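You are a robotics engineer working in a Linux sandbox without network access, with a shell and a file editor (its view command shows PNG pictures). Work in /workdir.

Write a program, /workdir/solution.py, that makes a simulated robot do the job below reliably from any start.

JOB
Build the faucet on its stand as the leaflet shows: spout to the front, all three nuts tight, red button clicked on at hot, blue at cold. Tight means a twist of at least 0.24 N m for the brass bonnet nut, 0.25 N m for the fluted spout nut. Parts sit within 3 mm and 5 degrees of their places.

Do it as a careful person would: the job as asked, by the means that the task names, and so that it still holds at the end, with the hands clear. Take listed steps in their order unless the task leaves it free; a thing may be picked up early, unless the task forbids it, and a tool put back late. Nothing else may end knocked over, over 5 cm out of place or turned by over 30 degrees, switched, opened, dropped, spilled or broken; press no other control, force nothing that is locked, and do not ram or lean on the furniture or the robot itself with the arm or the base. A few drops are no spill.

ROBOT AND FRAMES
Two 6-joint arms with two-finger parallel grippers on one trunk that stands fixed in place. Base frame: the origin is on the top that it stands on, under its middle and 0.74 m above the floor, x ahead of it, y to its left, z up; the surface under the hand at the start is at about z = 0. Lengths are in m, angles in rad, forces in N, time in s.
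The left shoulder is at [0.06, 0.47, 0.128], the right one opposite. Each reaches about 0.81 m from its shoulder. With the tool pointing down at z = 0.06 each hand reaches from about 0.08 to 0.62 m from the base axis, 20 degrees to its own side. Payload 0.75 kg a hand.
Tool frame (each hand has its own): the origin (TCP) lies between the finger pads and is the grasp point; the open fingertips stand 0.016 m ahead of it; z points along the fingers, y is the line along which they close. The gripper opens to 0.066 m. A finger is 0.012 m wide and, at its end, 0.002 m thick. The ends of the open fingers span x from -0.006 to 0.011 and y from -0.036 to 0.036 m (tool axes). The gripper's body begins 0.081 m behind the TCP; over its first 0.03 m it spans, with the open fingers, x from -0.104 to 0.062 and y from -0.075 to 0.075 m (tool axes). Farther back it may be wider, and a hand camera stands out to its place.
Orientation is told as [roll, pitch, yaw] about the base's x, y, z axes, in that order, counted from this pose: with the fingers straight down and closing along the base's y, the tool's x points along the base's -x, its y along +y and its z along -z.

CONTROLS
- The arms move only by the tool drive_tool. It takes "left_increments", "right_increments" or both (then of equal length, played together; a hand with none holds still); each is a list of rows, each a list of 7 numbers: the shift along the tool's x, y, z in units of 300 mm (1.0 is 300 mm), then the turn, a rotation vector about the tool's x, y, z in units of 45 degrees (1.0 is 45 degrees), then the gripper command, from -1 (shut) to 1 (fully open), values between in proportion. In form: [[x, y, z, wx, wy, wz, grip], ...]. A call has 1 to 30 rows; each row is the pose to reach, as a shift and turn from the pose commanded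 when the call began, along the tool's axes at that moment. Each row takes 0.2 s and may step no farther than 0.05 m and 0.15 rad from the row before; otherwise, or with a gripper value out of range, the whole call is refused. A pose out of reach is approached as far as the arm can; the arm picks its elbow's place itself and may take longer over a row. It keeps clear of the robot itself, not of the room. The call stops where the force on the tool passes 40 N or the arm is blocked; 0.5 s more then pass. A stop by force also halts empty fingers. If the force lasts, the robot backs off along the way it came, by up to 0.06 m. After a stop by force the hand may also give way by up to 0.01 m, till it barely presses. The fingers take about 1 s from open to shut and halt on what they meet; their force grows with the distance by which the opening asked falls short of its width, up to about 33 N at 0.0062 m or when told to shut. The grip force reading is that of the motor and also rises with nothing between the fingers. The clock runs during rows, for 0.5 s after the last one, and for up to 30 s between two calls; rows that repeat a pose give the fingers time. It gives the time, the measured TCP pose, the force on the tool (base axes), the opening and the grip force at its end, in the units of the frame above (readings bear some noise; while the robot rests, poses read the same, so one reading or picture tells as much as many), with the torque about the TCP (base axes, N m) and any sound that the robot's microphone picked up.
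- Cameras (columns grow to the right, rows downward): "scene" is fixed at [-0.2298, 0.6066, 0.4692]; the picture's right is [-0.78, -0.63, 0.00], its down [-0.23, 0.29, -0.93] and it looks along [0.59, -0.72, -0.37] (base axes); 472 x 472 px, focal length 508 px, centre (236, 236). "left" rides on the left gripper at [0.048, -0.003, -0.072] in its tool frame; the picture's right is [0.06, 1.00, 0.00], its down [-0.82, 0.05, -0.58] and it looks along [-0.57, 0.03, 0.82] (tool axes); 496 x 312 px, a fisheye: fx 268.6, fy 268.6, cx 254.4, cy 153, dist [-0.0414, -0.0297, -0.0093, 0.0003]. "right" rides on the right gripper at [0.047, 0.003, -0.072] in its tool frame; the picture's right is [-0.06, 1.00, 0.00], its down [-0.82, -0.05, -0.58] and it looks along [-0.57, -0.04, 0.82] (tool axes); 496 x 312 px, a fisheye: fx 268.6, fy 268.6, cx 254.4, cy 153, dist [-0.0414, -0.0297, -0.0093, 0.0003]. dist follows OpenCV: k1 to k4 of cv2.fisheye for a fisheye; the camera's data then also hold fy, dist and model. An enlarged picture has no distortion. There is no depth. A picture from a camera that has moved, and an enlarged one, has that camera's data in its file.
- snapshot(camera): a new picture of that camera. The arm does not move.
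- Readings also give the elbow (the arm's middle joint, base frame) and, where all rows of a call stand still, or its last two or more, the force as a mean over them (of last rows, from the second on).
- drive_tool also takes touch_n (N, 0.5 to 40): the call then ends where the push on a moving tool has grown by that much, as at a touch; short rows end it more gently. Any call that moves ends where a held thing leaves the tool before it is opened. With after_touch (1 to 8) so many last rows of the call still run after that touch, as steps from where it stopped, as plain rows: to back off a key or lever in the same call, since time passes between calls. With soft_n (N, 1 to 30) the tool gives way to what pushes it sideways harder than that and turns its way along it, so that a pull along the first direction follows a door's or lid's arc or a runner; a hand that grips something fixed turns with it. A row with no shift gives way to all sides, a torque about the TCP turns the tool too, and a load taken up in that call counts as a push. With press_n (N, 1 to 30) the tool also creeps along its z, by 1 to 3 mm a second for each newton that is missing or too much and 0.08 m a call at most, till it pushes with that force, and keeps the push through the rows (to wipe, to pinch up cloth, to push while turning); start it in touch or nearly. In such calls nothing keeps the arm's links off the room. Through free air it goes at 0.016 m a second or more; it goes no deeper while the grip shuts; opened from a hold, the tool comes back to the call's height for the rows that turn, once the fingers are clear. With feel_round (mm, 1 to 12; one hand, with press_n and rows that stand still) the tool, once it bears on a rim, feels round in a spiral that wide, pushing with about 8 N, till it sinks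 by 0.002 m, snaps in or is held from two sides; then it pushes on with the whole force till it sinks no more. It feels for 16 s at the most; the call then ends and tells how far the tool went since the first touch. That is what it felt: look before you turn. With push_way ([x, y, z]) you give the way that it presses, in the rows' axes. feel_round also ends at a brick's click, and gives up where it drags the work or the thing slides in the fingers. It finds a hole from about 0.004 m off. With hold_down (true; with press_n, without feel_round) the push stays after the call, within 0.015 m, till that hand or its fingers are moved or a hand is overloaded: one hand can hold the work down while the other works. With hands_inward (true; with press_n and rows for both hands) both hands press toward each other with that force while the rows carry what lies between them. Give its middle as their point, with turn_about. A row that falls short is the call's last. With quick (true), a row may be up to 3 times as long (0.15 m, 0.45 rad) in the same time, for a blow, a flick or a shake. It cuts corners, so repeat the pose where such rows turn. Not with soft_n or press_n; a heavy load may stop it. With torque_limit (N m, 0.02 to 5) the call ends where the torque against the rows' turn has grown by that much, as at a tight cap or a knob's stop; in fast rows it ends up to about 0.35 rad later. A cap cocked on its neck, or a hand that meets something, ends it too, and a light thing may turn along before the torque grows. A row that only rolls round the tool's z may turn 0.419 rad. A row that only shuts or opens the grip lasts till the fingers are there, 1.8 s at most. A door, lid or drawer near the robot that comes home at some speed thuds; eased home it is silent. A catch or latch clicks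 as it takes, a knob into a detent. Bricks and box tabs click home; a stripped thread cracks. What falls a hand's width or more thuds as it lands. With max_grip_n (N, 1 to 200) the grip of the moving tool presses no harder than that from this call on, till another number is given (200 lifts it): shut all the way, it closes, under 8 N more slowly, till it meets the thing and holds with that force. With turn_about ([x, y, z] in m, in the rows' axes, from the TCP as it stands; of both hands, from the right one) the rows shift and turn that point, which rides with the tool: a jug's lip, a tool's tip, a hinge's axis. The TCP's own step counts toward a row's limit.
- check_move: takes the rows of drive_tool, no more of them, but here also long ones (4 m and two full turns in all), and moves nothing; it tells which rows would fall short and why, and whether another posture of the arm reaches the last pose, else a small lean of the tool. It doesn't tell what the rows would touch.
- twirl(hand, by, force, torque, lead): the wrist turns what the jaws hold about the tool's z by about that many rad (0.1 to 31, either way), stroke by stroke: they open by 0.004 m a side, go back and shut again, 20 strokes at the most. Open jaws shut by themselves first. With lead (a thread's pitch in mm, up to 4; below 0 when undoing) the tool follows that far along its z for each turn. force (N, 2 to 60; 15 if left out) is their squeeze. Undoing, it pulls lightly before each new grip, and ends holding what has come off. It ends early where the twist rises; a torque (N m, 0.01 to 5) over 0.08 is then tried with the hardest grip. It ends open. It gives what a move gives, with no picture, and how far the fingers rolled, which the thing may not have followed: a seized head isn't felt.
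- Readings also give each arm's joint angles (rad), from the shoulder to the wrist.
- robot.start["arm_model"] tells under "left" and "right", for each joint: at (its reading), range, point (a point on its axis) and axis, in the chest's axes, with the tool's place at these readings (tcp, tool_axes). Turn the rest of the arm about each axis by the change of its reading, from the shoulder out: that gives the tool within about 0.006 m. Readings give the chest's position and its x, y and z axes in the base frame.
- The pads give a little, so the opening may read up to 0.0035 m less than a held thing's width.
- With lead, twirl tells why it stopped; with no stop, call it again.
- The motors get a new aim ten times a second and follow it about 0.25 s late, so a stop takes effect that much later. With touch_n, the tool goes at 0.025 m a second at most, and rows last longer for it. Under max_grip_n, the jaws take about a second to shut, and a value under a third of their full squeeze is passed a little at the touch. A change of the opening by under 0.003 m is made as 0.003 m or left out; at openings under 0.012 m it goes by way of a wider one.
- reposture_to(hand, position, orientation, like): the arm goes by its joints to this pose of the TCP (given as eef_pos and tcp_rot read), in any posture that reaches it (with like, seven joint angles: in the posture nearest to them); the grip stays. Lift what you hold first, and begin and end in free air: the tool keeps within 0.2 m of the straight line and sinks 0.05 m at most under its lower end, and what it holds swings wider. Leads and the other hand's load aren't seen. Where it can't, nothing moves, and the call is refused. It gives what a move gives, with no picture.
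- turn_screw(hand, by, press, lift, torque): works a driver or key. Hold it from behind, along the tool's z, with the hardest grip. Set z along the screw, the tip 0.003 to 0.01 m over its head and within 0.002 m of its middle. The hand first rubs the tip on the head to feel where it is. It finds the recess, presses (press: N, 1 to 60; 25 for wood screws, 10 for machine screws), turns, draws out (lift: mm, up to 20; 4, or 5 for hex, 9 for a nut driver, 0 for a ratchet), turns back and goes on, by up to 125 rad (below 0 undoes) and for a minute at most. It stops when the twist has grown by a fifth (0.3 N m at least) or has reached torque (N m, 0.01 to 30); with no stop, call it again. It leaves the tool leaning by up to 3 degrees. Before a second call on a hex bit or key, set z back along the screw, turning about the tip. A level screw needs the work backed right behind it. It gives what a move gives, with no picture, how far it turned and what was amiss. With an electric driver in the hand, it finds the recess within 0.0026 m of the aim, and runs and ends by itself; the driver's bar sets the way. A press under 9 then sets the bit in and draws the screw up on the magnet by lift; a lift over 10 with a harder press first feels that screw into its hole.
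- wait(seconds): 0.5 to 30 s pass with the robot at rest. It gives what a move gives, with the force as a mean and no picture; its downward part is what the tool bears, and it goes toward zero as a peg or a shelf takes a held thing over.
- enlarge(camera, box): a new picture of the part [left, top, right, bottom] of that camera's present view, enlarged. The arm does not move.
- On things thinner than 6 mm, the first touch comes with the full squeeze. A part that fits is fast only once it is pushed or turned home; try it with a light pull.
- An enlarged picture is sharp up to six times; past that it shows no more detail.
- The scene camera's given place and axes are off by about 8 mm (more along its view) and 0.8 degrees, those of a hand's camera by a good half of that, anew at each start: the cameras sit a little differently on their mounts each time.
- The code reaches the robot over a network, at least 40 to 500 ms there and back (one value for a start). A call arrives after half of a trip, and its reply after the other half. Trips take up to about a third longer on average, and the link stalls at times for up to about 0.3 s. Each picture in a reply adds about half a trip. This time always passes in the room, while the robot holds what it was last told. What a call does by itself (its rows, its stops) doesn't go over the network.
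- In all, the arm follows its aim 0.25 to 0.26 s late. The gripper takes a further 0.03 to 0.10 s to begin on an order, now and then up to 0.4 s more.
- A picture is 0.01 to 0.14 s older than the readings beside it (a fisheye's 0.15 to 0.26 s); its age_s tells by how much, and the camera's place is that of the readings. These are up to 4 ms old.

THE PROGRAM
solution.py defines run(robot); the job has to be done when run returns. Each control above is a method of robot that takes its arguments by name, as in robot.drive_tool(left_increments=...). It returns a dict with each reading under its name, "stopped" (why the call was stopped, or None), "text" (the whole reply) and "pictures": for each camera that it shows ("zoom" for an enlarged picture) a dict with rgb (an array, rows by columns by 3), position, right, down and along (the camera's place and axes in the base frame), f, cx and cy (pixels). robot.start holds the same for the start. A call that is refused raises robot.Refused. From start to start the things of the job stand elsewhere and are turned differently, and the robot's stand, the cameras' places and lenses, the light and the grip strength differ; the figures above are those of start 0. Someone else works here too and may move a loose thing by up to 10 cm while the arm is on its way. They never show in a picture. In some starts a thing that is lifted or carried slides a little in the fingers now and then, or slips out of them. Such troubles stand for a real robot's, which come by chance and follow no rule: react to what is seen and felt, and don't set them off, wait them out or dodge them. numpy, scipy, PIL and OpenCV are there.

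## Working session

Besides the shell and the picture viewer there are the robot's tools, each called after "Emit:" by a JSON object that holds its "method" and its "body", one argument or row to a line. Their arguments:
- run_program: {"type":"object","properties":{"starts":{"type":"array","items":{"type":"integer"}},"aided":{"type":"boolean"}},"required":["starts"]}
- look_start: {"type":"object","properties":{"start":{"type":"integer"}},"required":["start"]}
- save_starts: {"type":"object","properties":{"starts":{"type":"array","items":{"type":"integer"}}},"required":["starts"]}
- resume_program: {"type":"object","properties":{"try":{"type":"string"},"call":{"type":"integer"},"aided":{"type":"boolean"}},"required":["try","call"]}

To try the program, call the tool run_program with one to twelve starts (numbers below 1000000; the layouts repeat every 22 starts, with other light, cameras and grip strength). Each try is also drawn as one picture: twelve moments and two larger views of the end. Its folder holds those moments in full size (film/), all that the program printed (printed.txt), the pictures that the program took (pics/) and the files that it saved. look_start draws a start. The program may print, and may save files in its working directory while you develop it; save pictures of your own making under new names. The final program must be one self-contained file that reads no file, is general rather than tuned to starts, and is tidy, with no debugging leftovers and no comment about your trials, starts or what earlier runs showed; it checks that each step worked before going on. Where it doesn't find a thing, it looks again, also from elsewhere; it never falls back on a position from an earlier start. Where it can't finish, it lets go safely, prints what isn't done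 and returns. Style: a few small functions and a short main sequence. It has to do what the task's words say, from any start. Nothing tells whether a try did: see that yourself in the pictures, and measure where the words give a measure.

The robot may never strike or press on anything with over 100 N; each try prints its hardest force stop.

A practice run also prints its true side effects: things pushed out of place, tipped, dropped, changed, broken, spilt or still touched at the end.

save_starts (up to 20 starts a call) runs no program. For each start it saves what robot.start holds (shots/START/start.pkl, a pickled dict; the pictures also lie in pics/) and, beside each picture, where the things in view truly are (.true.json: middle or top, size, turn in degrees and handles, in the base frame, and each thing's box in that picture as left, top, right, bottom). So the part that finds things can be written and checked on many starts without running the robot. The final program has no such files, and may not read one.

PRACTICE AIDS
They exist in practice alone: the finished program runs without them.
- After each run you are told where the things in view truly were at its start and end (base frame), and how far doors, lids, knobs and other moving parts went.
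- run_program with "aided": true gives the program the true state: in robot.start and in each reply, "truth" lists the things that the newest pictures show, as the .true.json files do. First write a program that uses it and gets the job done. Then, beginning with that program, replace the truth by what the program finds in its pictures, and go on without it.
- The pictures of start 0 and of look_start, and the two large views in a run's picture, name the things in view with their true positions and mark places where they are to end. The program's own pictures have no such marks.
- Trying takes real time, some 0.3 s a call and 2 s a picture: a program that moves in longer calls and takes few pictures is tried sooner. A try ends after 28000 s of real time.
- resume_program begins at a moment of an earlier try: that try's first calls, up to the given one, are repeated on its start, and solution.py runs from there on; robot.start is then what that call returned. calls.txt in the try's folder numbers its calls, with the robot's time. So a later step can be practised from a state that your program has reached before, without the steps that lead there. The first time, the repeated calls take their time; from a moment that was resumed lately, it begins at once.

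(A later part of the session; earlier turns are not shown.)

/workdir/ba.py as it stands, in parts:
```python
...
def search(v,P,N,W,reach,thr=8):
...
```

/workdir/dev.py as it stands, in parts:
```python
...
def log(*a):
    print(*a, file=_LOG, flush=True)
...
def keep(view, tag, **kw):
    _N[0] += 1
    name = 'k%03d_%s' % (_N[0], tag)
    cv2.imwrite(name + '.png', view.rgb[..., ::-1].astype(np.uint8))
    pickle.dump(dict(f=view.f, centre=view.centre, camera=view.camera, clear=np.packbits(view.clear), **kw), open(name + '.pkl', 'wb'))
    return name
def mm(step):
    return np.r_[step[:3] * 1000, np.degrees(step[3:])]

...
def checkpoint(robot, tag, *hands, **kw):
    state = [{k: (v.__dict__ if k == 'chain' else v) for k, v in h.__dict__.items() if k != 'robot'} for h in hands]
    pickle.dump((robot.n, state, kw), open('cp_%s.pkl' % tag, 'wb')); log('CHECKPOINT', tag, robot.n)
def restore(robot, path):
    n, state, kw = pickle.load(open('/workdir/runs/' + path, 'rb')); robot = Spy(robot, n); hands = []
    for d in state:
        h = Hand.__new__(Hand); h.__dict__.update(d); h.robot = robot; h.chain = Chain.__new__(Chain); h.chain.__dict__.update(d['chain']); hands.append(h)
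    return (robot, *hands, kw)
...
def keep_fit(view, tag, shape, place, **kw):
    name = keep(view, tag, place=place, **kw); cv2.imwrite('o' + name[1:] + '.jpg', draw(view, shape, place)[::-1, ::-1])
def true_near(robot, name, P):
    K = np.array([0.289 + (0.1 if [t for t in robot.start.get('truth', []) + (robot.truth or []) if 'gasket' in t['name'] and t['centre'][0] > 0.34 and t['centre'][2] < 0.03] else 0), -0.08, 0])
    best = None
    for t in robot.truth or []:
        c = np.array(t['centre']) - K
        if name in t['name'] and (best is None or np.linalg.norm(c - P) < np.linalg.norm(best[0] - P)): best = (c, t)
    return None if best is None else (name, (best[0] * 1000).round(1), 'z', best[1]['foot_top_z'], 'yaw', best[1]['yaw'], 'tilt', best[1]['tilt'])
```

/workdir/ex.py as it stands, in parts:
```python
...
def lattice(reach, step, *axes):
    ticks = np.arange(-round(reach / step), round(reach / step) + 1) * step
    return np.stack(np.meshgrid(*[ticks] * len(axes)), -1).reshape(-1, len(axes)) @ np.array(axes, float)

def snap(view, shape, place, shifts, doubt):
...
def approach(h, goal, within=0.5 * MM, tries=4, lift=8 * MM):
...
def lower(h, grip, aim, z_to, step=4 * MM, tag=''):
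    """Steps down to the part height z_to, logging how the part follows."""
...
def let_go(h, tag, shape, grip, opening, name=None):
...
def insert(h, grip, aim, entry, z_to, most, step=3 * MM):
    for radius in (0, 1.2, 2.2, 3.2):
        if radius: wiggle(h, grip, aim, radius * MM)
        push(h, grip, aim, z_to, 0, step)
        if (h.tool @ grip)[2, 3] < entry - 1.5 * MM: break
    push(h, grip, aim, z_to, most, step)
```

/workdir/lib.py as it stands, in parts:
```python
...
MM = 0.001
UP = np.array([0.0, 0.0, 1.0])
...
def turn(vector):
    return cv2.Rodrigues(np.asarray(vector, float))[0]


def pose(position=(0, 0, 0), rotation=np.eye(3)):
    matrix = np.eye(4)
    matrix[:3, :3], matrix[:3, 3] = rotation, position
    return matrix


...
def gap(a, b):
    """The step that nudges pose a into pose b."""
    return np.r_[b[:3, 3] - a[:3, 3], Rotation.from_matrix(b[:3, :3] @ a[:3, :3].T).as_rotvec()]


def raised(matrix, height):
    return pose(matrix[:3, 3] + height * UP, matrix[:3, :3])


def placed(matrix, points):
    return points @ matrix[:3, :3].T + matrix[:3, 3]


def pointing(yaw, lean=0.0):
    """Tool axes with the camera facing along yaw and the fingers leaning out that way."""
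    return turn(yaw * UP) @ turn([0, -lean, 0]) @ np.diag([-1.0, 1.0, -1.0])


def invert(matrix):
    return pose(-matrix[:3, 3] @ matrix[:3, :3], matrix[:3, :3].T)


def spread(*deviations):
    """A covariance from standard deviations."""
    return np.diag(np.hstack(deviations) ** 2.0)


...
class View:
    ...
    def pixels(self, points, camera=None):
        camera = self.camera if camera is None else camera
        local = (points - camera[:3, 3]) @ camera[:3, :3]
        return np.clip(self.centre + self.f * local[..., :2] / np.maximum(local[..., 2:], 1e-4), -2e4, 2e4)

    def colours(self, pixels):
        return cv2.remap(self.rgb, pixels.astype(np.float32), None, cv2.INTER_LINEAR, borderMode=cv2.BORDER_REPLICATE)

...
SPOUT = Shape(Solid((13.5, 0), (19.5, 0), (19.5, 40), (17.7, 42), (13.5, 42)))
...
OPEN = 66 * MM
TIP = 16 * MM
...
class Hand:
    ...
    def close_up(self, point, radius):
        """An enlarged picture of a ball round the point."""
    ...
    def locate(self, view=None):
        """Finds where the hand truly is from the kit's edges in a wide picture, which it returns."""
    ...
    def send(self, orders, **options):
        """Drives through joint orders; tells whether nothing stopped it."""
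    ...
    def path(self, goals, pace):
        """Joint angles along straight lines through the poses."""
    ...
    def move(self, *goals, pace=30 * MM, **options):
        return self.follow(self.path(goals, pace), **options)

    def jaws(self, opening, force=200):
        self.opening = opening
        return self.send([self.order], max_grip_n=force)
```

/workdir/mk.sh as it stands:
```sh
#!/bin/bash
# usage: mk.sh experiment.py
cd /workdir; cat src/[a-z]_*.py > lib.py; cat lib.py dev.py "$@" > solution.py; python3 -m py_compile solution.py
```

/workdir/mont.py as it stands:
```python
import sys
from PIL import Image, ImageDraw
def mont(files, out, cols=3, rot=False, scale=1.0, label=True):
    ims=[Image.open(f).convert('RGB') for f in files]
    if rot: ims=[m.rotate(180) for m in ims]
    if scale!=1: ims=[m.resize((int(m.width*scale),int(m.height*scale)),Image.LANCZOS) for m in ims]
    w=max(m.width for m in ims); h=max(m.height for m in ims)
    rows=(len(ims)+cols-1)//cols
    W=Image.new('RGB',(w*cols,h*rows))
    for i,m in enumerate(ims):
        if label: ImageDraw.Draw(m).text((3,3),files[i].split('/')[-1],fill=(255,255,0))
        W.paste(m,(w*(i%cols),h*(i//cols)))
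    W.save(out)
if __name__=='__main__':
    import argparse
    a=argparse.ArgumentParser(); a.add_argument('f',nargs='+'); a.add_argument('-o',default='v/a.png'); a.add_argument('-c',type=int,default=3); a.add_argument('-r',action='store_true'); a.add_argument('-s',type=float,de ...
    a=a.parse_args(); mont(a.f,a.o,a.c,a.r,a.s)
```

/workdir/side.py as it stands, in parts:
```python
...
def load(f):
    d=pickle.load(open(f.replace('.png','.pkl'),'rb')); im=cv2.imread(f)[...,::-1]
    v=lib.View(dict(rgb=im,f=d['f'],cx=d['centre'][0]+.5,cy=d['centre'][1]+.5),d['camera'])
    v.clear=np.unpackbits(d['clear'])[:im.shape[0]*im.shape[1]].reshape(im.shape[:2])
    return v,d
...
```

View /workdir/v/a.png

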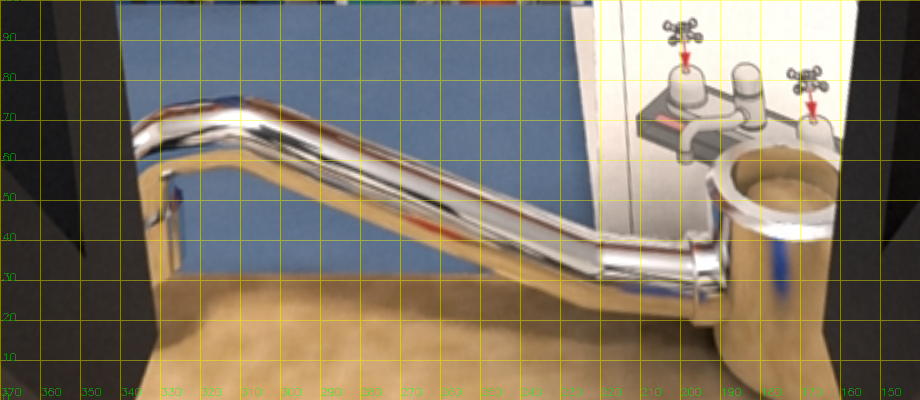

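```bash
cd /workdir && cat > e5.py <<'E'

def run(robot):
    robot, L, R, k = restore(robot, '020_start0/cp_ring.pkl')
    R.opening = OPEN
    R.move(raised(R.tool, 0.1), pose([-0.05, -0.35, 0.27], pointing(0.5)))
    h = L
    for i, (x, y, z, yaw, lean, P0, rad) in enumerate([(0.03, 0.25, 0.12, 0, 0.3, (0.148, 0.25, 0.04), 0.11), (0.06, 0.30, 0.10, 0, 0.4, (0.148, 0.32, 0.05), 0.05), (0.06, 0.20, 0.10, 0, 0.4, (0.148, 0.20, 0.035), 0.05),
            (0.13, 0.30, 0.13, -1.57, 0.2, (0.148, 0.25, 0.04), 0.09), (0.148, 0.226, 0.10, -1.57, 0.2, (0.148, 0.18, 0.04), 0.05)]):
        h.move(pose([x, y, z + 0.04], pointing(yaw, lean)), pose([x, y, z], pointing(yaw, lean)), rest=2)
        v = h.locate(); log('share', v.share, mm(h.innov))
        v = h.close_up(np.array(P0), rad); keep(v, 'spout')
    place = pose([0.148, 0.171, 0.013], turn(np.pi / 2 * UP) @ turn([0, 0.052, 0]))
    p2, share, score = snap(v, SPOUT, place, lattice(4 * MM, 0.5 * MM, [1, 0, 0], [0, 1, 0]), spread(4 * MM, 4 * MM, 0.3 * MM, 0.002, 0.002, 0.002))
    keep_fit(v, 'hub', SPOUT, p2); log('hub', p2[:3, 3] * 1000, share)
    rot = pointing(-np.pi / 2, 0.2)
    goal = pose(placed(p2, np.array([55, 0, 21]) * MM) - rot @ [0.002, 0, 0.006], rot)
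    h.opening = 36 * MM
    h.move(raised(goal, 0.03)); h.move(goal, pace=8 * MM, rest=2); log('miss', mm(gap(h.tool, goal)))
    b = h.tool; h.jaws(0); h.send([h.order] * 3); log('shut', h.width, mm(gap(b, h.tool)))
    g = invert(b) @ p2
    checkpoint(robot, 'spout_held', L, R, g=g)
    for i in range(5):
        h.move(raised(h.tool, 0.01), pace=5 * MM); log((h.tool @ g)[:3, 3] * 1000, h.force, h.width, h.reply['stopped'])
    v = h.close_up(placed(h.tool @ g, UP * 0.025), 0.04); v.camera = h.seat
    g2, share, score = snap(v, SPOUT, g, lattice(4 * MM, 0.5 * MM, [1, 0, 0], [0, 1, 0], [0, 0, 1]), spread(2 * MM, 2 * MM, 2 * MM, 0.05, 0.05, 0.01))
    keep_fit(v, 'held', SPOUT, g2); log('held', mm(gap(g, g2)), share)
    tgt = lambda z: pose([0, 0, z], turn(2.1 * UP)) @ invert(g)
    h.move(raised(h.tool, 0.09), tgt(0.15), tgt(0.14), rest=2)
    h.locate()
    v = h.close_up(placed(h.tool @ g, UP * 0.025), 0.04); v.camera = h.seat
    g2, share, score = snap(v, SPOUT, g, lattice(4 * MM, 0.5 * MM, [1, 0, 0], [0, 1, 0], [0, 0, 1]), spread(2 * MM, 2 * MM, 2 * MM, 0.05, 0.05, 0.01))
    keep_fit(v, 'held', SPOUT, g2); log('held', mm(gap(g, g2)), share, true_near(robot, 'swing', np.zeros(3)))
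    aim = approach(h, tgt(0.132))
    checkpoint(robot, 'spout_over', L, R, g=g, aim=aim)
    lower(h, g, aim, 0.122)
    insert(h, g, aim, 0.119, 0.060, 8, step=4 * MM)
    checkpoint(robot, 'spout_in', L, R, g=g, aim=aim)
    let_go(h, 'spout', SPOUT, g, 36 * MM, 'swing')
    checkpoint(robot, 'spout', L, R)
E
./mk.sh ex.py e5.py
```

```text
(no output)
```

Emit:
{"method": "resume_program", "body": {
  "try": "020_start0",
  "call": 413,
  "aided": true
}}

```text
start 0: the program ran to its end; ended at 628 s after 50 calls; force stops 0; side effects: none; picture: runs/021_start0/film.png
truly, at the start (base frame, m): chrome deck plate middle [0.409, -0.08, 0.019], turned -90.0 degrees; valve cartridge middle [0.246, 0.115, 0.047], turned -90.0 degrees; fiber gasket middle [0.246, 0.172, 0.022], turned -90.0 degrees; chrome dome middle [0.316, 0.128, 0.031], turned -90.0 degrees; cross handle middle [0.329, 0.218, 0.022], turned -90.0 degrees; spout seal ring middle [0.44, -0.325, 0.022], turned -90.0 degrees; valve cartridge middle [0.246, -0.275, 0.047], turned -90.0 degrees; fiber gasket middle [0.246, -0.332, 0.022], turned -90.0 degrees; chrome dome middle [0.316, -0.288, 0.031], turned -90.0 degrees; cross handle middle [0.329, -0.378, 0.022], turned -90.0 degrees; spout seal ring middle [0.44, -0.395, 0.022], turned -90.0 degrees; swing spout middle [0.439, 0.169, 0.045], turned -180.0 degrees; spray diverter middle [0.384, -0.33, 0.03], turned -90.0 degrees; brass bonnet nut middle [0.252, 0.246, 0.023], turned -22.0 degrees; red index button middle [0.382, 0.185, 0.019], turned -90.0 degrees; brass bonnet nut middle [0.252, -0.395, 0.023], turned -90.0 degrees
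truly, at the end (base frame, m): chrome deck plate middle [0.286, -0.079, 0.049], turned -90.0 degrees; valve cartridge middle [0.245, 0.115, 0.047], turned -90.0 degrees; fiber gasket middle [0.246, 0.172, 0.022], turned -90.0 degrees; chrome dome middle [0.315, 0.128, 0.031], turned -90.0 degrees; cross handle middle [0.329, 0.218, 0.022], turned -90.0 degrees; spout seal ring middle [0.288, -0.079, 0.058], turned -39.0 degrees; valve cartridge middle [0.287, -0.181, 0.087], turned -46.0 degrees; chrome dome middle [0.314, -0.288, 0.031], turned -90.0 degrees; cross handle middle [0.327, -0.378, 0.022], turned -90.0 degrees; spout seal ring middle [0.438, -0.395, 0.022], turned -90.0 degrees; swing spout middle [0.239, -0.029, 0.093], turned -129.0 degrees; brass bonnet nut middle [0.252, 0.246, 0.023], turned -22.0 degrees; red index button middle [0.382, 0.185, 0.019], turned -90.0 degrees; brass bonnet nut middle [0.287, -0.182, 0.074], turned 8.0 degrees; blue index button middle [0.381, 0.12, 0.019], turned -90.0 degrees; fluted spout nut middle [0.398, -0.26, 0.026], turned -90.0 degrees
```

```bash
cd /workdir && ./lg 021 300; python3 mont.py -r -c 5 -s 0.6 -o v/b.png runs/021_start0/k00[1-5]*.png;  python3 mont.py -c 4 -s 0.75 -o v/c.png runs/021_start0/o*.jpg; python3 -c "
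from PIL import Image
a,b=Image.open('v/b.png'),Image.open('v/c.png'); W=Image.new('RGB',(max(a.width,b.width),a.height+b.height)); W.paste(a,(0,0)); W.paste(b,(0,a.height)); W.save('v/a.png')"
```

```text
/workdir/runs/021_start0
share 0.7168141592920354 [0.44 0.33 0.38 -0.08 0.01 0.07]
share 0.8977272727272727 [0.09 0.17 0.31 -0.05 -0.03 -0. ]
share 0.6947368421052632 [-0.07 -0.14 -0.04 -0.02 0.02 0.02]
share 0.48794063079777367 [0.74 -0.12 1.05 0.12 0.09 0.02]
share 0.5612535612535613 [-0.29 0.1 0.61 -0.09 -0.13 -0.04]
hub [148.85 172.48 15.91] 0.6132596685082873
miss [1.03 0.47 0.52 0.2 -0.27 -0.04]
shut 0.015 [-0.25 -0.14 -1.61 -0.18 -0.11 -0. ]
CHECKPOINT spout_held 433
[148.05 172.69 17.87] [-3.2 2.2 -7.9] 0.015 None
[147.64 172.86 21.46] [-0.5 -0.1 -10.1] 0.015 None
[147.41 173.29 26.7 ] [1. -0.2 -9.9] 0.015 None
[146.79 173.09 34.62] [1. 0.3 -8.4] 0.015 None
[146.62 173.31 44.45] [-0.3 0.4 -9.5] 0.015 None
held [1.33 0.65 -0.34 -1.68 0.64 0.01] 0.6408839779005525
held [0.59 0.39 -0.03 -1.18 0.28 0.01] 0.7845303867403315 ('swing', array([-39., 66., 187.]), 'z', [0.149, 0.224], 'yaw', -148.0, 'tilt', 2)
 approach 2 [0.47 -0.04 -2.87 0.14 0.1 -0.14]
CHECKPOINT spout_over 444
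 aim z 125.1 part [-0.04 -0.63 132.45] tilt [-0.16 0.24] F [5.1 -12.9 1.8] w 0.015 
 aim z 122.0 part [-0.51 -0.14 127.65] tilt [-0.09 0.01] F [4.9 -14.7 1.4] w 0.015 
 F 0 part [-0.43 -0.41 127.55] tilt [-0.11 0.14] F [1.6 -3.3 -1. ] w 0.015 
 wiggle 1.2 part [-0.88 1.41 116.39] tilt [0.59 -1.78] F [-7.1 17.5 -7.5] w 0.0147
 wiggle 1.2 part [-1.76 1.87 110.95] tilt [0.63 -1.95] F [3. -9.2 -0.9] w 0.0131
 wiggle 1.2 part [-0.93 0.87 114.06] tilt [0.72 -1.57] F [8. -18.2 0.8] w 0.0131
 wiggle 1.2 part [-0.87 1. 114.29] tilt [0.63 -1.63] F [6.2 -17. 1.5] w 0.0131
 F 0 part [-0.23 -1.01 103.99] tilt [0.5 -1.09] F [6.1 -14.6 2.2] w 0.0131 
 F 0 part [-0.44 -0.66 90.94] tilt [0.44 -0.99] F [6.5 -16.4 1.9] w 0.0129 
 F 0 part [0.13 -2.51 90.62] tilt [-0.08 0.1 ] F [4.6 -10.8 10.6] w 0.0126 
 F 0 part [0.11 -2.54 90.56] tilt [-0.01 0.21] F [4.2 -10.7 9. ] w 0.0126 
 F 4 part [0.18 -2.62 90.49] tilt [-0.11 0.15] F [3.3 -9.5 13.8] w 0.0126 
 F 8 part [0.19 -2.72 90.49] tilt [-0.17 0.24] F [4.7 -10.9 16.5] w 0.0126 
CHECKPOINT spout_in 457
spout set [2.77 -7.66 92.94] share 0.10 ('swing', array([-50., 51., 93.]), 'z', [-0.009, 0.195], 'yaw', -129.0, 'tilt', 58)
CHECKPOINT spout 463
```

View /workdir/v/a.png

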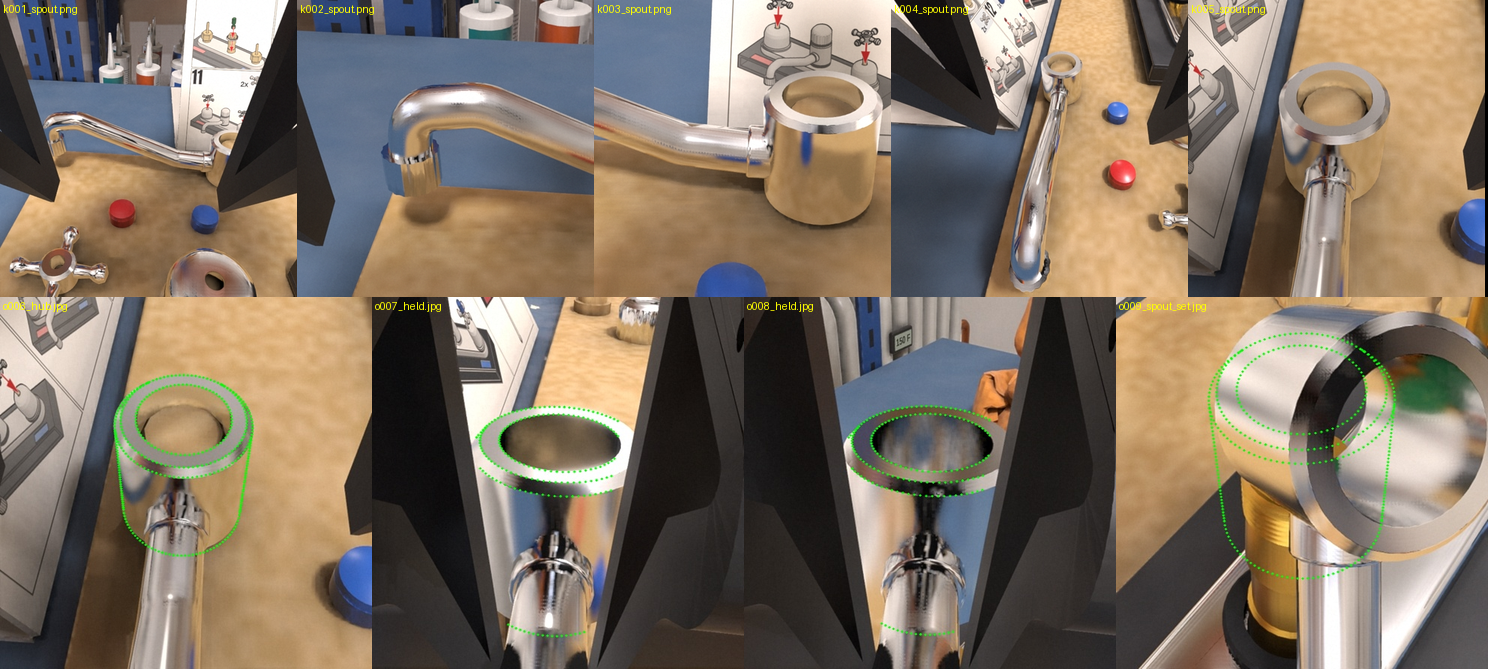

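```bash
cd /workdir && python3 - <<'E'
from side import *
from lib import *
place = pose([0.14885, 0.17248, 0.0155], turn(np.pi / 2 * UP) @ turn([0, 0.052, 0]))
ims=[]
for f,x0,x1 in (('k003',-25,95),('k002',70,190)):
    v,d=load(f'runs/021_start0/{f}_spout.png'); s=6
    xs=np.arange(x0,x1,1/s); zs=np.arange(85,-5,-1/s)
    pts=placed(place,np.stack(np.broadcast_arrays(xs[None],0,zs[:,None]),-1)*1e-3)
    im=np.ascontiguousarray(v.colours(v.pixels(pts)).astype(np.uint8)[...,::-1]); g=im.copy()
    for x in range(-20,191,10): X=int((x-x0)*s); cv2.line(g,(X,0),(X,540),(0,255,255)); cv2.putText(g,str(x),(X,535),0,.4,(0,255,0))
    for z in range(0,81,10): y=int((85-z)*s); cv2.line(g,(0,y),(920,y),(0,255,255)); cv2.putText(g,str(z),(2,y),0,.4,(0,255,0))
    ims.append(cv2.addWeighted(im,.65,g,.35,0)); print(placed(invert(place),v.eye)*1e3)
cv2.imwrite('v/a.png',np.hstack(ims))
E
```

```text
[ 15.26811323 165.27046768 139.7154351 ]
[114.24304555 167.62688467 145.39109247]
```

View /workdir/v/a.png

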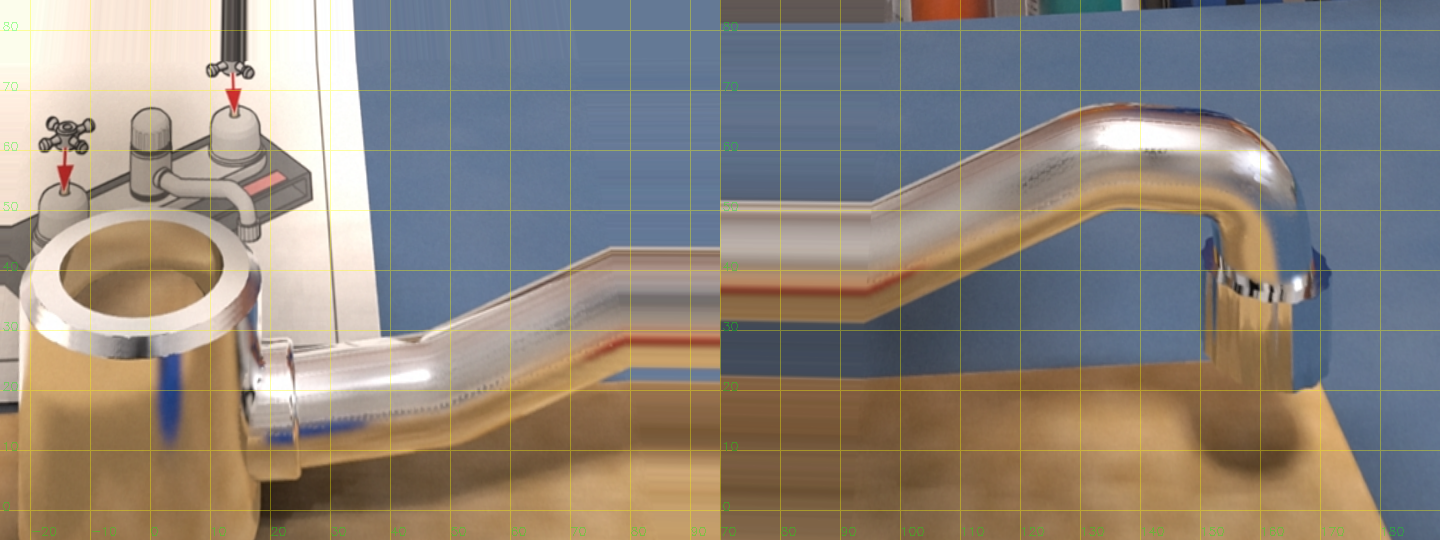

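```bash
cd /workdir && cat > e5.py <<'E'

def run(robot):
    robot, L, R, k = restore(robot, '021_start0/cp_spout_held.pkl')
    h = L; g = k['g']
    h.move(raised(h.tool, 0.06), pace=5 * MM, free=False)
    tilt = 0.178
    spot = lambda z: pose([-0.125, 0.0, z + 0.0195 * np.sin(tilt)], turn(np.pi / 2 * UP) @ turn([0, tilt, 0]))
    tgt = lambda z: spot(z) @ invert(g)
    h.move(raised(h.tool, 0.09), pose([-0.1, 0.25, 0.19], tgt(0)[:3, :3]), tgt(0.15), tgt(0.03), rest=2)
    h.locate(); log('F', h.force, 'bias', h.bias * 1000)
    v = h.close_up(placed(h.tool @ g, UP * 0.025), 0.04); v.camera = h.seat
    g2, share, score = snap(v, SPOUT, g, lattice(4 * MM, 0.5 * MM, [1, 0, 0], [0, 1, 0], [0, 0, 1]), spread(2 * MM, 2 * MM, 2 * MM, 0.05, 0.05, 0.01))
    keep_fit(v, 'held', SPOUT, g2); log('held', mm(gap(g, g2)), share, true_near(robot, 'swing', np.zeros(3)))
    h.move(tgt(0.012), pace=6 * MM, rest=2)
    lower(h, g, tgt(0.012), -0.003, 3 * MM)
    let_go(h, 'spout', SPOUT, g, 36 * MM, 'swing')
    h.move(raised(h.tool, 0.1), pose([-0.05, 0.35, 0.27], pointing(-0.5)))
    checkpoint(robot, 'relay', L, R)
    h = R
    rot = spot(0)[:3, :3] @ pointing(0)
    grasp = lambda p: pose(placed(p, 0.006 * UP) - rot @ [0.002, 0, TIP], rot)
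    h.move(raised(grasp(spot(0)), 0.2), raised(grasp(spot(0)), 0.05), rest=2)
    v = h.locate(); log('share', v.share); keep(v, 'wide')
    v = h.close_up(placed(spot(0), UP * 0.025), 0.04)
    p2, share, score = snap(v, SPOUT, spot(0), lattice(8 * MM, 0.5 * MM, [1, 0, 0], [0, 1, 0]), spread(4 * MM, 4 * MM, 0.3 * MM, 0.02, 0.02, 0.002))
    keep_fit(v, 'hub', SPOUT, p2); log('hub', mm(gap(spot(0), p2)), share)
    h.opening = 54 * MM
    h.move(raised(grasp(p2), 0.04)); h.move(grasp(p2), pace=8 * MM, rest=2); log('miss', mm(gap(h.tool, grasp(p2))))
    b = h.tool; h.jaws(0); h.send([h.order] * 3); log('shut', h.width, mm(gap(b, h.tool)))
    g = invert(h.tool) @ p2; log(g[:3, 3] * 1000); g[1, 3] = 0
    h.move(raised(h.tool, 0.06), pace=5 * MM, free=False); log('F', h.force)
    tgt = lambda z: pose([0, 0, z], turn(np.pi * UP)) @ invert(g)
    h.move(raised(h.tool, 0.1), raised(pose([-0.06, -0.02, 0], turn(2.4 * UP)) @ invert(g), 0.16), tgt(0.16), tgt(0.14), rest=2)
    v = h.locate(); log('share', v.share, 'q', h.angles); keep(v, 'wide')
    v = h.close_up(placed(h.tool @ g, UP * 0.025), 0.04); v.camera = h.seat
    g2, share, score = snap(v, SPOUT, g, lattice(4 * MM, 0.5 * MM, [1, 0, 0], [0, 0, 1]), spread(2 * MM, 0.4 * MM, 2 * MM, 0.01, 0.08, 0.01))
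    keep_fit(v, 'held', SPOUT, g2); log('held', mm(gap(g, g2)), share, true_near(robot, 'swing', np.zeros(3)))
    aim = approach(h, tgt(0.132))
    checkpoint(robot, 'spout_over', L, R, g=g, aim=aim)
    lower(h, g, aim, 0.122)
    insert(h, g, aim, 0.119, 0.060, 12, step=4 * MM)
    checkpoint(robot, 'spout_in', L, R, g=g, aim=aim)
    let_go(h, 'spout', SPOUT, g, 54 * MM, 'swing')
    checkpoint(robot, 'spout', L, R)
E
./mk.sh ex.py e5.py
cat > sh.sh <<'E'
#!/bin/bash
# usage: sh.sh run cols scale  -> montage of the overlays and wide pictures of a run
cd /workdir; d=$(ls -d runs/$1* | tail -1)
python3 - "$d" "${2:-4}" "${3:-0.7}" "${4:-}" <<'P'
import sys,glob,os,re
from PIL import Image, ImageDraw
d,cols,s,pat=sys.argv[1],int(sys.argv[2]),float(sys.argv[3]),sys.argv[4]
ims=[]
for f in sorted(glob.glob(d+'/k*.png')):
    if pat and not re.search(pat,os.path.basename(f)): continue
    o=d+'/o'+os.path.basename(f)[1:-4]+'.jpg'
    m=Image.open(o) if os.path.exists(o) else Image.open(f).rotate(180)
    m=m.convert('RGB').resize((int(m.width*s),int(m.height*s)),Image.LANCZOS); ImageDraw.Draw(m).text((3,3),os.path.basename(f),fill=(255,255,0)); ims.append(m)
w=max(m.width for m in ims); h=max(m.height for m in ims); cols=min(cols,len(ims))
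W=Image.new('RGB',(w*cols,h*((len(ims)+cols-1)//cols)))
for i,m in enumerate(ims): W.paste(m,(w*(i%cols),h*(i//cols)))
W.save('v/a.png'); print(len(ims),'pictures')
P
E
chmod +x sh.sh
```

```text
(no output)
```

Emit:
{"method": "resume_program", "body": {
  "try": "021_start0",
  "call": 433,
  "aided": true
}}

```text
start 0: the program ran to its end; ended at 687 s after 65 calls; force stops 0; side effects: none; picture: runs/022_start0/film.png
truly, at the start (base frame, m): chrome deck plate middle [0.409, -0.08, 0.019], turned -90.0 degrees; valve cartridge middle [0.246, 0.115, 0.047], turned -90.0 degrees; fiber gasket middle [0.246, 0.172, 0.022], turned -90.0 degrees; chrome dome middle [0.316, 0.128, 0.031], turned -90.0 degrees; cross handle middle [0.329, 0.218, 0.022], turned -90.0 degrees; spout seal ring middle [0.44, -0.325, 0.022], turned -90.0 degrees; valve cartridge middle [0.246, -0.275, 0.047], turned -90.0 degrees; fiber gasket middle [0.246, -0.332, 0.022], turned -90.0 degrees; chrome dome middle [0.316, -0.288, 0.031], turned -90.0 degrees; cross handle middle [0.329, -0.378, 0.022], turned -90.0 degrees; spout seal ring middle [0.44, -0.395, 0.022], turned -90.0 degrees; swing spout middle [0.439, 0.169, 0.045], turned -180.0 degrees; spray diverter middle [0.384, -0.33, 0.03], turned -90.0 degrees; brass bonnet nut middle [0.252, 0.246, 0.023], turned -22.0 degrees; red index button middle [0.382, 0.185, 0.019], turned -90.0 degrees; brass bonnet nut middle [0.252, -0.395, 0.023], turned -90.0 degrees
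truly, at the end (base frame, m): chrome deck plate middle [0.286, -0.078, 0.049], turned -90.0 degrees; valve cartridge middle [0.245, 0.116, 0.047], turned -90.0 degrees; fiber gasket middle [0.245, 0.173, 0.022], turned -90.0 degrees; chrome dome middle [0.315, 0.129, 0.031], turned -90.0 degrees; cross handle middle [0.329, 0.219, 0.022], turned -90.0 degrees; spout seal ring middle [0.288, -0.078, 0.058], turned -39.0 degrees; valve cartridge middle [0.286, -0.18, 0.087], turned -46.0 degrees; chrome dome middle [0.314, -0.287, 0.031], turned -90.0 degrees; cross handle middle [0.327, -0.377, 0.022], turned -90.0 degrees; spout seal ring middle [0.438, -0.395, 0.022], turned -90.0 degrees; swing spout middle [0.219, -0.105, 0.045], turned 163.0 degrees; spray diverter middle [0.287, -0.079, 0.11], turned -58.0 degrees; brass bonnet nut middle [0.252, 0.247, 0.023], turned -22.0 degrees; red index button middle [0.381, 0.185, 0.019], turned -90.0 degrees; brass bonnet nut middle [0.287, -0.181, 0.074], turned 8.0 degrees; blue index button middle [0.381, 0.12, 0.019], turned -90.0 degrees
```

```bash
cd /workdir && ./lg 022 300; ./sh.sh 022 4 0.6
```

```text
/workdir/runs/022_start0
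F [0.2 -1.9 1.7] bias [-0.58 4.18 -8.4 2.27 2.2 2.81]
held [1.19 -0.11 0.25 -0.74 1.01 0. ] 0.6813186813186813 ('swing', array([-126., 82., 52.]), 'z', [0.001, 0.102], 'yaw', -179.0, 'tilt', 9)
 aim z 12.5 part [-124.56 0.17 12.2 ] tilt [-0.25 9.91] F [1.3 -2.4 2.5] w 0.015 
 aim z 9.5 part [-124.54 -0.15 9.03] tilt [-0.3 9.92] F [0.5 -1.7 2.3] w 0.015 
 aim z 6.5 part [-124.77 -0.02 5.66] tilt [-0.23 9.87] F [1.1 -1.9 3. ] w 0.015 
 aim z 3.5 part [-125. -0.5 3.58] tilt [-0.25 10.09] F [-0.1 -1.6 5.3] w 0.0147 
 aim z 0.5 part [-124.86 -1.32 3.62] tilt [-0.26 10.43] F [0.8 -0.6 5.3] w 0.0145 
 aim z -2.5 part [-124.69 -1.75 2.62] tilt [-0.25 10.54] F [-0.5 -0.3 11.3] w 0.0131 
 aim z -3.0 part [-124.72 -1.79 2.73] tilt [-0.25 10.65] F [1. -0.8 12.9] w 0.0131 
spout set [-123.79 -0.27 6.24] share 0.61 ('swing', array([-125., 78., 25.]), 'z', [-0.029, 0.079], 'yaw', -179.0, 'tilt', 11)
CHECKPOINT relay 452
share 0.9085365853658537
hub [1.5 -4.04 3.51 -1.03 -0.11 0. ] 0.6212121212121212
miss [-0.88 0.51 0.59 0.29 0.02 -0.16]
shut 0.0396 [-0.39 -0.52 -1.05 0.23 0.01 -0.01]
[1.36 0.5 20.2 ]
F [0.1 0.4 -8.2]
share 0.6584615384615384 q [1.05 0.3 1.38 -0.03 1.41 -2.15]
held [0.99 -0.03 0.52 0.18 -0.76 -0. ] 0.24170616113744076 ('swing', array([-46., -23., 99.]), 'z', [-0.005, 0.203], 'yaw', -83.0, 'tilt', 65)
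 approach 4 [-4.03 1.18 4.25 1.25 0.55 -0.46]
CHECKPOINT spout_over 467
 aim z 134.4 part [3.85 -3.03 123.15] tilt [-0.67 1.25] F [4. 6. 9.5] w 0.0352 
 aim z 130.4 part [4.2 -2.98 122.71] tilt [-0.82 0.84] F [3. 5.1 12.8] w 0.0352 
 aim z 126.4 part [4.96 -3.35 121.37] tilt [-1.03 0.43] F [3.5 2.8 13. ] w 0.0352 
 aim z 122.4 part [5.71 -3.72 120.15] tilt [-1.19 0.32] F [3.8 1.9 16.5] w 0.035 
 aim z 122.0 part [5.81 -3.72 120.05] tilt [-1.19 0.31] F [3.2 1.7 15.7] w 0.035 
 F 0 part [6.27 -3.71 119.42] tilt [-1.11 -0.34] F [3.3 -3.8 18.6] w 0.035 
 wiggle 1.2 part [5.5 -3.76 119.29] tilt [-0.97 -1.02] F [7.9 6. 13.3] w 0.035
 wiggle 1.2 part [5.41 -3.74 119.26] tilt [-0.48 -0.48] F [8.3 4.4 12.4] w 0.035
 wiggle 1.2 part [5.55 -3.63 119.17] tilt [-0.36 -0.43] F [-5.3 -18.5 10.6] w 0.035
 wiggle 1.2 part [5.6 -3.74 119.07] tilt [-0.47 -0.43] F [-4.5 -17.3 9.1] w 0.035
 F 0 part [5.89 -3.48 118.82] tilt [-0.74 -0.95] F [4.2 -1.2 20.8] w 0.035 
 wiggle 2.2 part [5.52 -3.87 118.91] tilt [-0.81 -1. ] F [8.3 6.4 12. ] w 0.035
 wiggle 2.2 part [5.58 -3.6 118.86] tilt [-0.47 -0.59] F [9.1 2.5 13. ] w 0.035
 wiggle 2.2 part [5.76 -3.66 118.7 ] tilt [-0.19 -0.31] F [-6.6 -20.9 10.8] w 0.035
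 wiggle 2.2 part [6.06 -3.66 118.46] tilt [-0.46 -0.65] F [-3.6 -17.5 10. ] w 0.035
 F 0 part [6.06 -3.56 118.36] tilt [-0.46 -0.65] F [4. -3. 19.5] w 0.035 
 wiggle 3.2 part [5.16 -4.37 118.41] tilt [-0.75 -0.99] F [8.7 7.7 12.1] w 0.035
 wiggle 3.2 part [6.71 -3.89 117.36] tilt [-0.6 -0.4] F [10.8 2.7 11.7] w 0.035
 wiggle 3.2 part [7.2 -4.11 116.91] tilt [-0.37 0.09] F [-4.3 -18.5 9.5] w 0.035
 wiggle 3.2 part [7.04 -4.12 116.38] tilt [-0.48 -0.24] F [-1.1 -14.2 9.4] w 0.035
 F 0 part [8.27 -4.2 115.34] tilt [-0.87 -0.61] F [5.2 -1.9 19. ] w 0.0347 
 F 0 part [8.37 -4.2 115.24] tilt [-0.87 -0.61] F [4.5 -3.4 18.7] w 0.0347 
 F 4 part [8.31 -4.12 115.12] tilt [-0.97 -0.84] F [4.6 -3.5 23. ] w 0.0347 
 F 8 part [8.33 -4.09 115.11] tilt [-1.03 -0.96] F [6. 0. 29.] w 0.0347 
 F 12 part [8.3 -4.04 115.01] tilt [-0.96 -1.07] F [2.7 -4.8 27.8] w 0.0347 
CHECKPOINT spout_in 492
spout set [11.21 -2.96 112.92] share 0.16 ('swing', array([-70., -25., 45.]), 'z', [-0.012, 0.102], 'yaw', 163.0, 'tilt', 90)
CHECKPOINT spout 498
7 pictures
```

View /workdir/v/a.png

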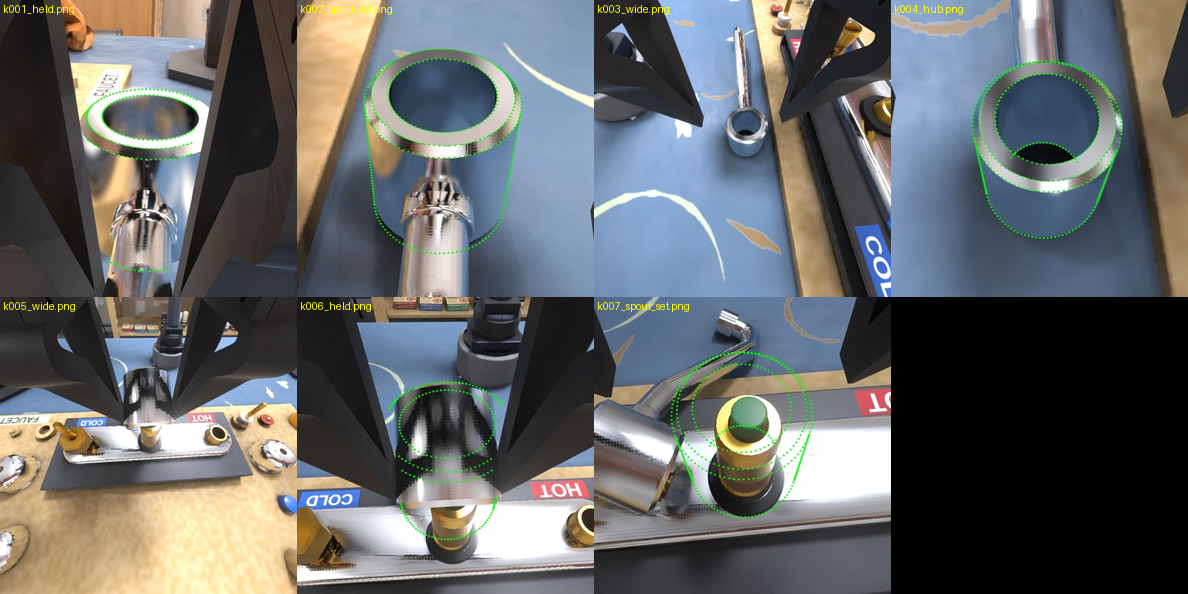

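```bash
cd /workdir && cat > e5.py <<'E'

def run(robot):
    robot, L, R, k = restore(robot, '022_start0/cp_relay.pkl')
    tilt = 0.19
    spot = lambda z: pose([-0.124, -0.002, z + 0.0195 * np.sin(tilt)], turn(np.pi / 2 * UP) @ turn([0, tilt, 0]))
    h = R
    rot = spot(0)[:3, :3] @ pointing(-np.pi / 2)
    grasp = lambda p: pose(placed(p, 0.0325 * UP) - rot @ [0.002, 0, TIP], rot)
    h.move(raised(grasp(spot(0)), 0.2), raised(grasp(spot(0)), 0.025), rest=2)
    v = h.locate(); log('share', v.share); keep(v, 'wide')
    v = h.close_up(placed(spot(0), UP * 0.025), 0.04)
    p2, share, score = snap(v, SPOUT, spot(0), lattice(8 * MM, 0.5 * MM, [1, 0, 0], [0, 1, 0]), spread(4 * MM, 4 * MM, 0.02 * MM, 0.002, 0.002, 0.002))
    keep_fit(v, 'hub', SPOUT, p2); log('hub', mm(gap(spot(0), p2)), share)
    h.opening = 54 * MM
    h.move(raised(grasp(p2), 0.02)); h.move(grasp(p2), pace=8 * MM, rest=2); log('miss', mm(gap(h.tool, grasp(p2))), h.force)
    b = h.tool; h.jaws(0); h.send([h.order] * 3); log('shut', h.width, mm(gap(b, h.tool)))
    g = invert(h.tool) @ p2; log(g[:3, 3] * 1000)
    h.move(raised(h.tool, 0.06), pace=5 * MM, free=False); log('F', h.force, h.width)
    tgt = lambda z: pose([0, 0, z], turn(np.pi * UP)) @ invert(g)
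    h.move(raised(h.tool, 0.1), raised(pose([-0.06, -0.02, 0], turn(2.4 * UP)) @ invert(g), 0.16), tgt(0.16), tgt(0.14), rest=2)
    v = h.locate(); log('share', v.share, 'q', h.angles, h.force, h.width); keep(v, 'wide')
    v = h.close_up(placed(h.tool @ g, UP * 0.025), 0.04); v.camera = h.seat
    g2, share, score = snap(v, SPOUT, g, lattice(4 * MM, 0.5 * MM, [1, 0, 0], [0, 0, 1]), spread(2 * MM, 0.4 * MM, 2 * MM, 0.03, 0.03, 0.01))
    keep_fit(v, 'held', SPOUT, g2); log('held', mm(gap(g, g2)), share, true_near(robot, 'swing', np.zeros(3)))
    aim = approach(h, tgt(0.132))
    checkpoint(robot, 'spout_over', L, R, g=g, aim=aim)
    lower(h, g, aim, 0.122)
    insert(h, g, aim, 0.119, 0.060, 12, step=4 * MM)
    checkpoint(robot, 'spout_in', L, R, g=g, aim=aim)
    let_go(h, 'spout', SPOUT, g, 54 * MM, 'swing')
    checkpoint(robot, 'spout', L, R)
E
./mk.sh ex.py e5.py
```

```text
(no output)
```

Emit:
{"method": "resume_program", "body": {
  "try": "022_start0",
  "call": 452,
  "aided": true
}}

```text
start 0: the program ran to its end; ended at 681 s after 47 calls; force stops 0; side effects: none; picture: runs/023_start0/film.png
truly, at the start (base frame, m): chrome deck plate middle [0.409, -0.08, 0.019], turned -90.0 degrees; valve cartridge middle [0.246, 0.115, 0.047], turned -90.0 degrees; fiber gasket middle [0.246, 0.172, 0.022], turned -90.0 degrees; chrome dome middle [0.316, 0.128, 0.031], turned -90.0 degrees; cross handle middle [0.329, 0.218, 0.022], turned -90.0 degrees; spout seal ring middle [0.44, -0.325, 0.022], turned -90.0 degrees; valve cartridge middle [0.246, -0.275, 0.047], turned -90.0 degrees; fiber gasket middle [0.246, -0.332, 0.022], turned -90.0 degrees; chrome dome middle [0.316, -0.288, 0.031], turned -90.0 degrees; cross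 handle middle [0.329, -0.378, 0.022], turned -90.0 degrees; spout seal ring middle [0.44, -0.395, 0.022], turned -90.0 degrees; swing spout middle [0.439, 0.169, 0.045], turned -180.0 degrees; spray diverter middle [0.384, -0.33, 0.03], turned -90.0 degrees; brass bonnet nut middle [0.252, 0.246, 0.023], turned -22.0 degrees; red index button middle [0.382, 0.185, 0.019], turned -90.0 degrees; brass bonnet nut middle [0.252, -0.395, 0.023], turned -90.0 degrees
truly, at the end (base frame, m): chrome deck plate middle [0.287, -0.079, 0.049], turned -90.0 degrees; valve cartridge middle [0.245, 0.115, 0.047], turned -90.0 degrees; fiber gasket middle [0.246, 0.172, 0.022], turned -90.0 degrees; chrome dome middle [0.315, 0.128, 0.031], turned -90.0 degrees; cross handle middle [0.329, 0.218, 0.022], turned -90.0 degrees; spout seal ring middle [0.288, -0.079, 0.058], turned -39.0 degrees; valve cartridge middle [0.287, -0.181, 0.087], turned -46.0 degrees; chrome dome middle [0.314, -0.288, 0.031], turned -90.0 degrees; cross handle middle [0.327, -0.378, 0.022], turned -90.0 degrees; spout seal ring middle [0.438, -0.395, 0.022], turned -90.0 degrees; swing spout middle [0.211, -0.08, 0.092], turned -90.0 degrees; spray diverter middle [0.287, -0.08, 0.11], turned -62.0 degrees; brass bonnet nut middle [0.252, 0.246, 0.023], turned -22.0 degrees; red index button middle [0.382, 0.185, 0.019], turned -90.0 degrees; brass bonnet nut middle [0.287, -0.182, 0.074], turned 8.0 degrees; blue index button middle [0.381, 0.12, 0.019], turned -90.0 degrees
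```

```bash
cd /workdir && ./lg 023 300; ./sh.sh 023 5 0.6
```

```text
/workdir/runs/023_start0
share 0.7651006711409396
hub [0.45 -2.72 0.01 -0.12 -0.39 0.08] 0.494949494949495
miss [-0.14 0.04 0.29 0.19 0.01 -0.02] [-0.1 1.1 4.3]
shut 0.0396 [0.12 -0.62 -2.02 0.12 -0.11 0.11]
[2.14 0.21 46.1 ]
F [0. 0.6 -9.5] 0.0396
share 0.851581508515815 q [1.07 0.32 1.27 -0.03 1.52 -0.56] [3.7 8.3 2.6] 0.0396
held [-0.04 -0.61 2.57 0.41 -0.44 0. ] 0.6414565826330533 ('swing', array([-75., -4., 173.]), 'z', [0.135, 0.212], 'yaw', -89.0, 'tilt', 1)
 approach 4 [-2.09 1.72 1. 0.51 0.51 -0.32]
CHECKPOINT spout_over 467
 aim z 130.3 part [2.7 -1.39 129.99] tilt [-0.62 0.33] F [0.8 4.2 1.9] w 0.0396 
 aim z 126.3 part [3.27 -0.5 127.84] tilt [-0.72 0.1 ] F [1.5 2.8 3.4] w 0.0396 
 aim z 122.3 part [3.07 -1.1 123.47] tilt [-0.61 0.22] F [1.8 4.8 8.6] w 0.0396 
 aim z 122.0 part [3.07 -1.1 123.47] tilt [-0.61 0.22] F [1. 0.1 5.4] w 0.0396 
 F 0 part [3.05 -0.7 123.44] tilt [-0.48 -0.01] F [4.6 6.5 10.7] w 0.0396 
 wiggle 1.2 part [0.18 -1.11 120.22] tilt [-0.04 0.26] F [5.3 10. 2.6] w 0.0396
 wiggle 1.2 part [0.15 -0.54 117.12] tilt [0.22 0.68] F [7.7 10.4 1. ] w 0.0396
 wiggle 1.2 part [0.25 -0.24 117.03] tilt [0.22 0.68] F [-6.3 -11.5 -6.2] w 0.0396
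 wiggle 1.2 part [0.25 -0.87 117.07] tilt [0.33 0.85] F [-7.2 -12.5 -6.1] w 0.0396
 F 0 part [0.56 0.25 110.78] tilt [0.17 0.45] F [2.3 6.6 1.9] w 0.0396 
 F 0 part [0.44 0.04 105.25] tilt [0.17 0.34] F [1.9 5.6 1.8] w 0.0396 
 F 0 part [1.01 0.47 101.1 ] tilt [-0.06 0.16] F [1.6 3.8 1.3] w 0.0396 
 F 0 part [0.2 -0.24 96.6 ] tilt [0.06 0.17] F [1.7 4. 2.3] w 0.0396 
 F 0 part [1.12 0.45 94.65] tilt [-0.11 -0.07] F [1.3 2.9 2.3] w 0.0396 
 F 0 part [0.82 0.15 92.04] tilt [-0.11 -0.07] F [1.5 2.8 1.9] w 0.0396 
 F 0 part [1.21 0.4 91.34] tilt [-0.11 -0.12] F [0.7 2. 2.5] w 0.0396 
 F 4 part [0.78 -0.64 84.81] tilt [0.04 0.29] F [1.9 1.2 1.9] w 0.0396 
 F 0 part [0.87 0.04 81.96] tilt [-0.06 0.06] F [0.9 2.8 1.9] w 0.0396 
 F 0 part [1.37 0.28 80.84] tilt [-0.18 -0.01] F [1.5 1.7 2. ] w 0.0396 
 F 4 part [0.69 -0.45 73.54] tilt [0.14 0.42] F [-0.8 -2.7 -0.7] w 0.0396 
 F 0 part [1.17 0.21 70.56] tilt [-0.07 0.07] F [3. 2.8 2.1] w 0.0396 
 F 0 part [1.71 0.25 69.13] tilt [-0.25 0. ] F [1. 0.3 1.8] w 0.0396 
 F 4 part [0.57 -0.39 64.38] tilt [0.03 0.19] F [3.4 4.7 9.2] w 0.0396 
 F 4 part [0.96 -0.16 64.04] tilt [-0.08 0.01] F [3.1 4.2 16.8] w 0.0396 
 F 8 part [1.09 0.04 63.9 ] tilt [-0.12 -0.22] F [1.4 2.2 19.5] w 0.0396 
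 F 12 part [1.28 -0.08 63.28] tilt [-0.24 -0.22] F [0.1 -1. 19. ] w 0.0396 
CHECKPOINT spout_in 493
spout set [1.03 -1.18 65.02] share 0.33 ('swing', array([-78., 0., 92.]), 'z', [0.05, 0.135], 'yaw', -90.0, 'tilt', 4)
CHECKPOINT spout 499
5 pictures
```

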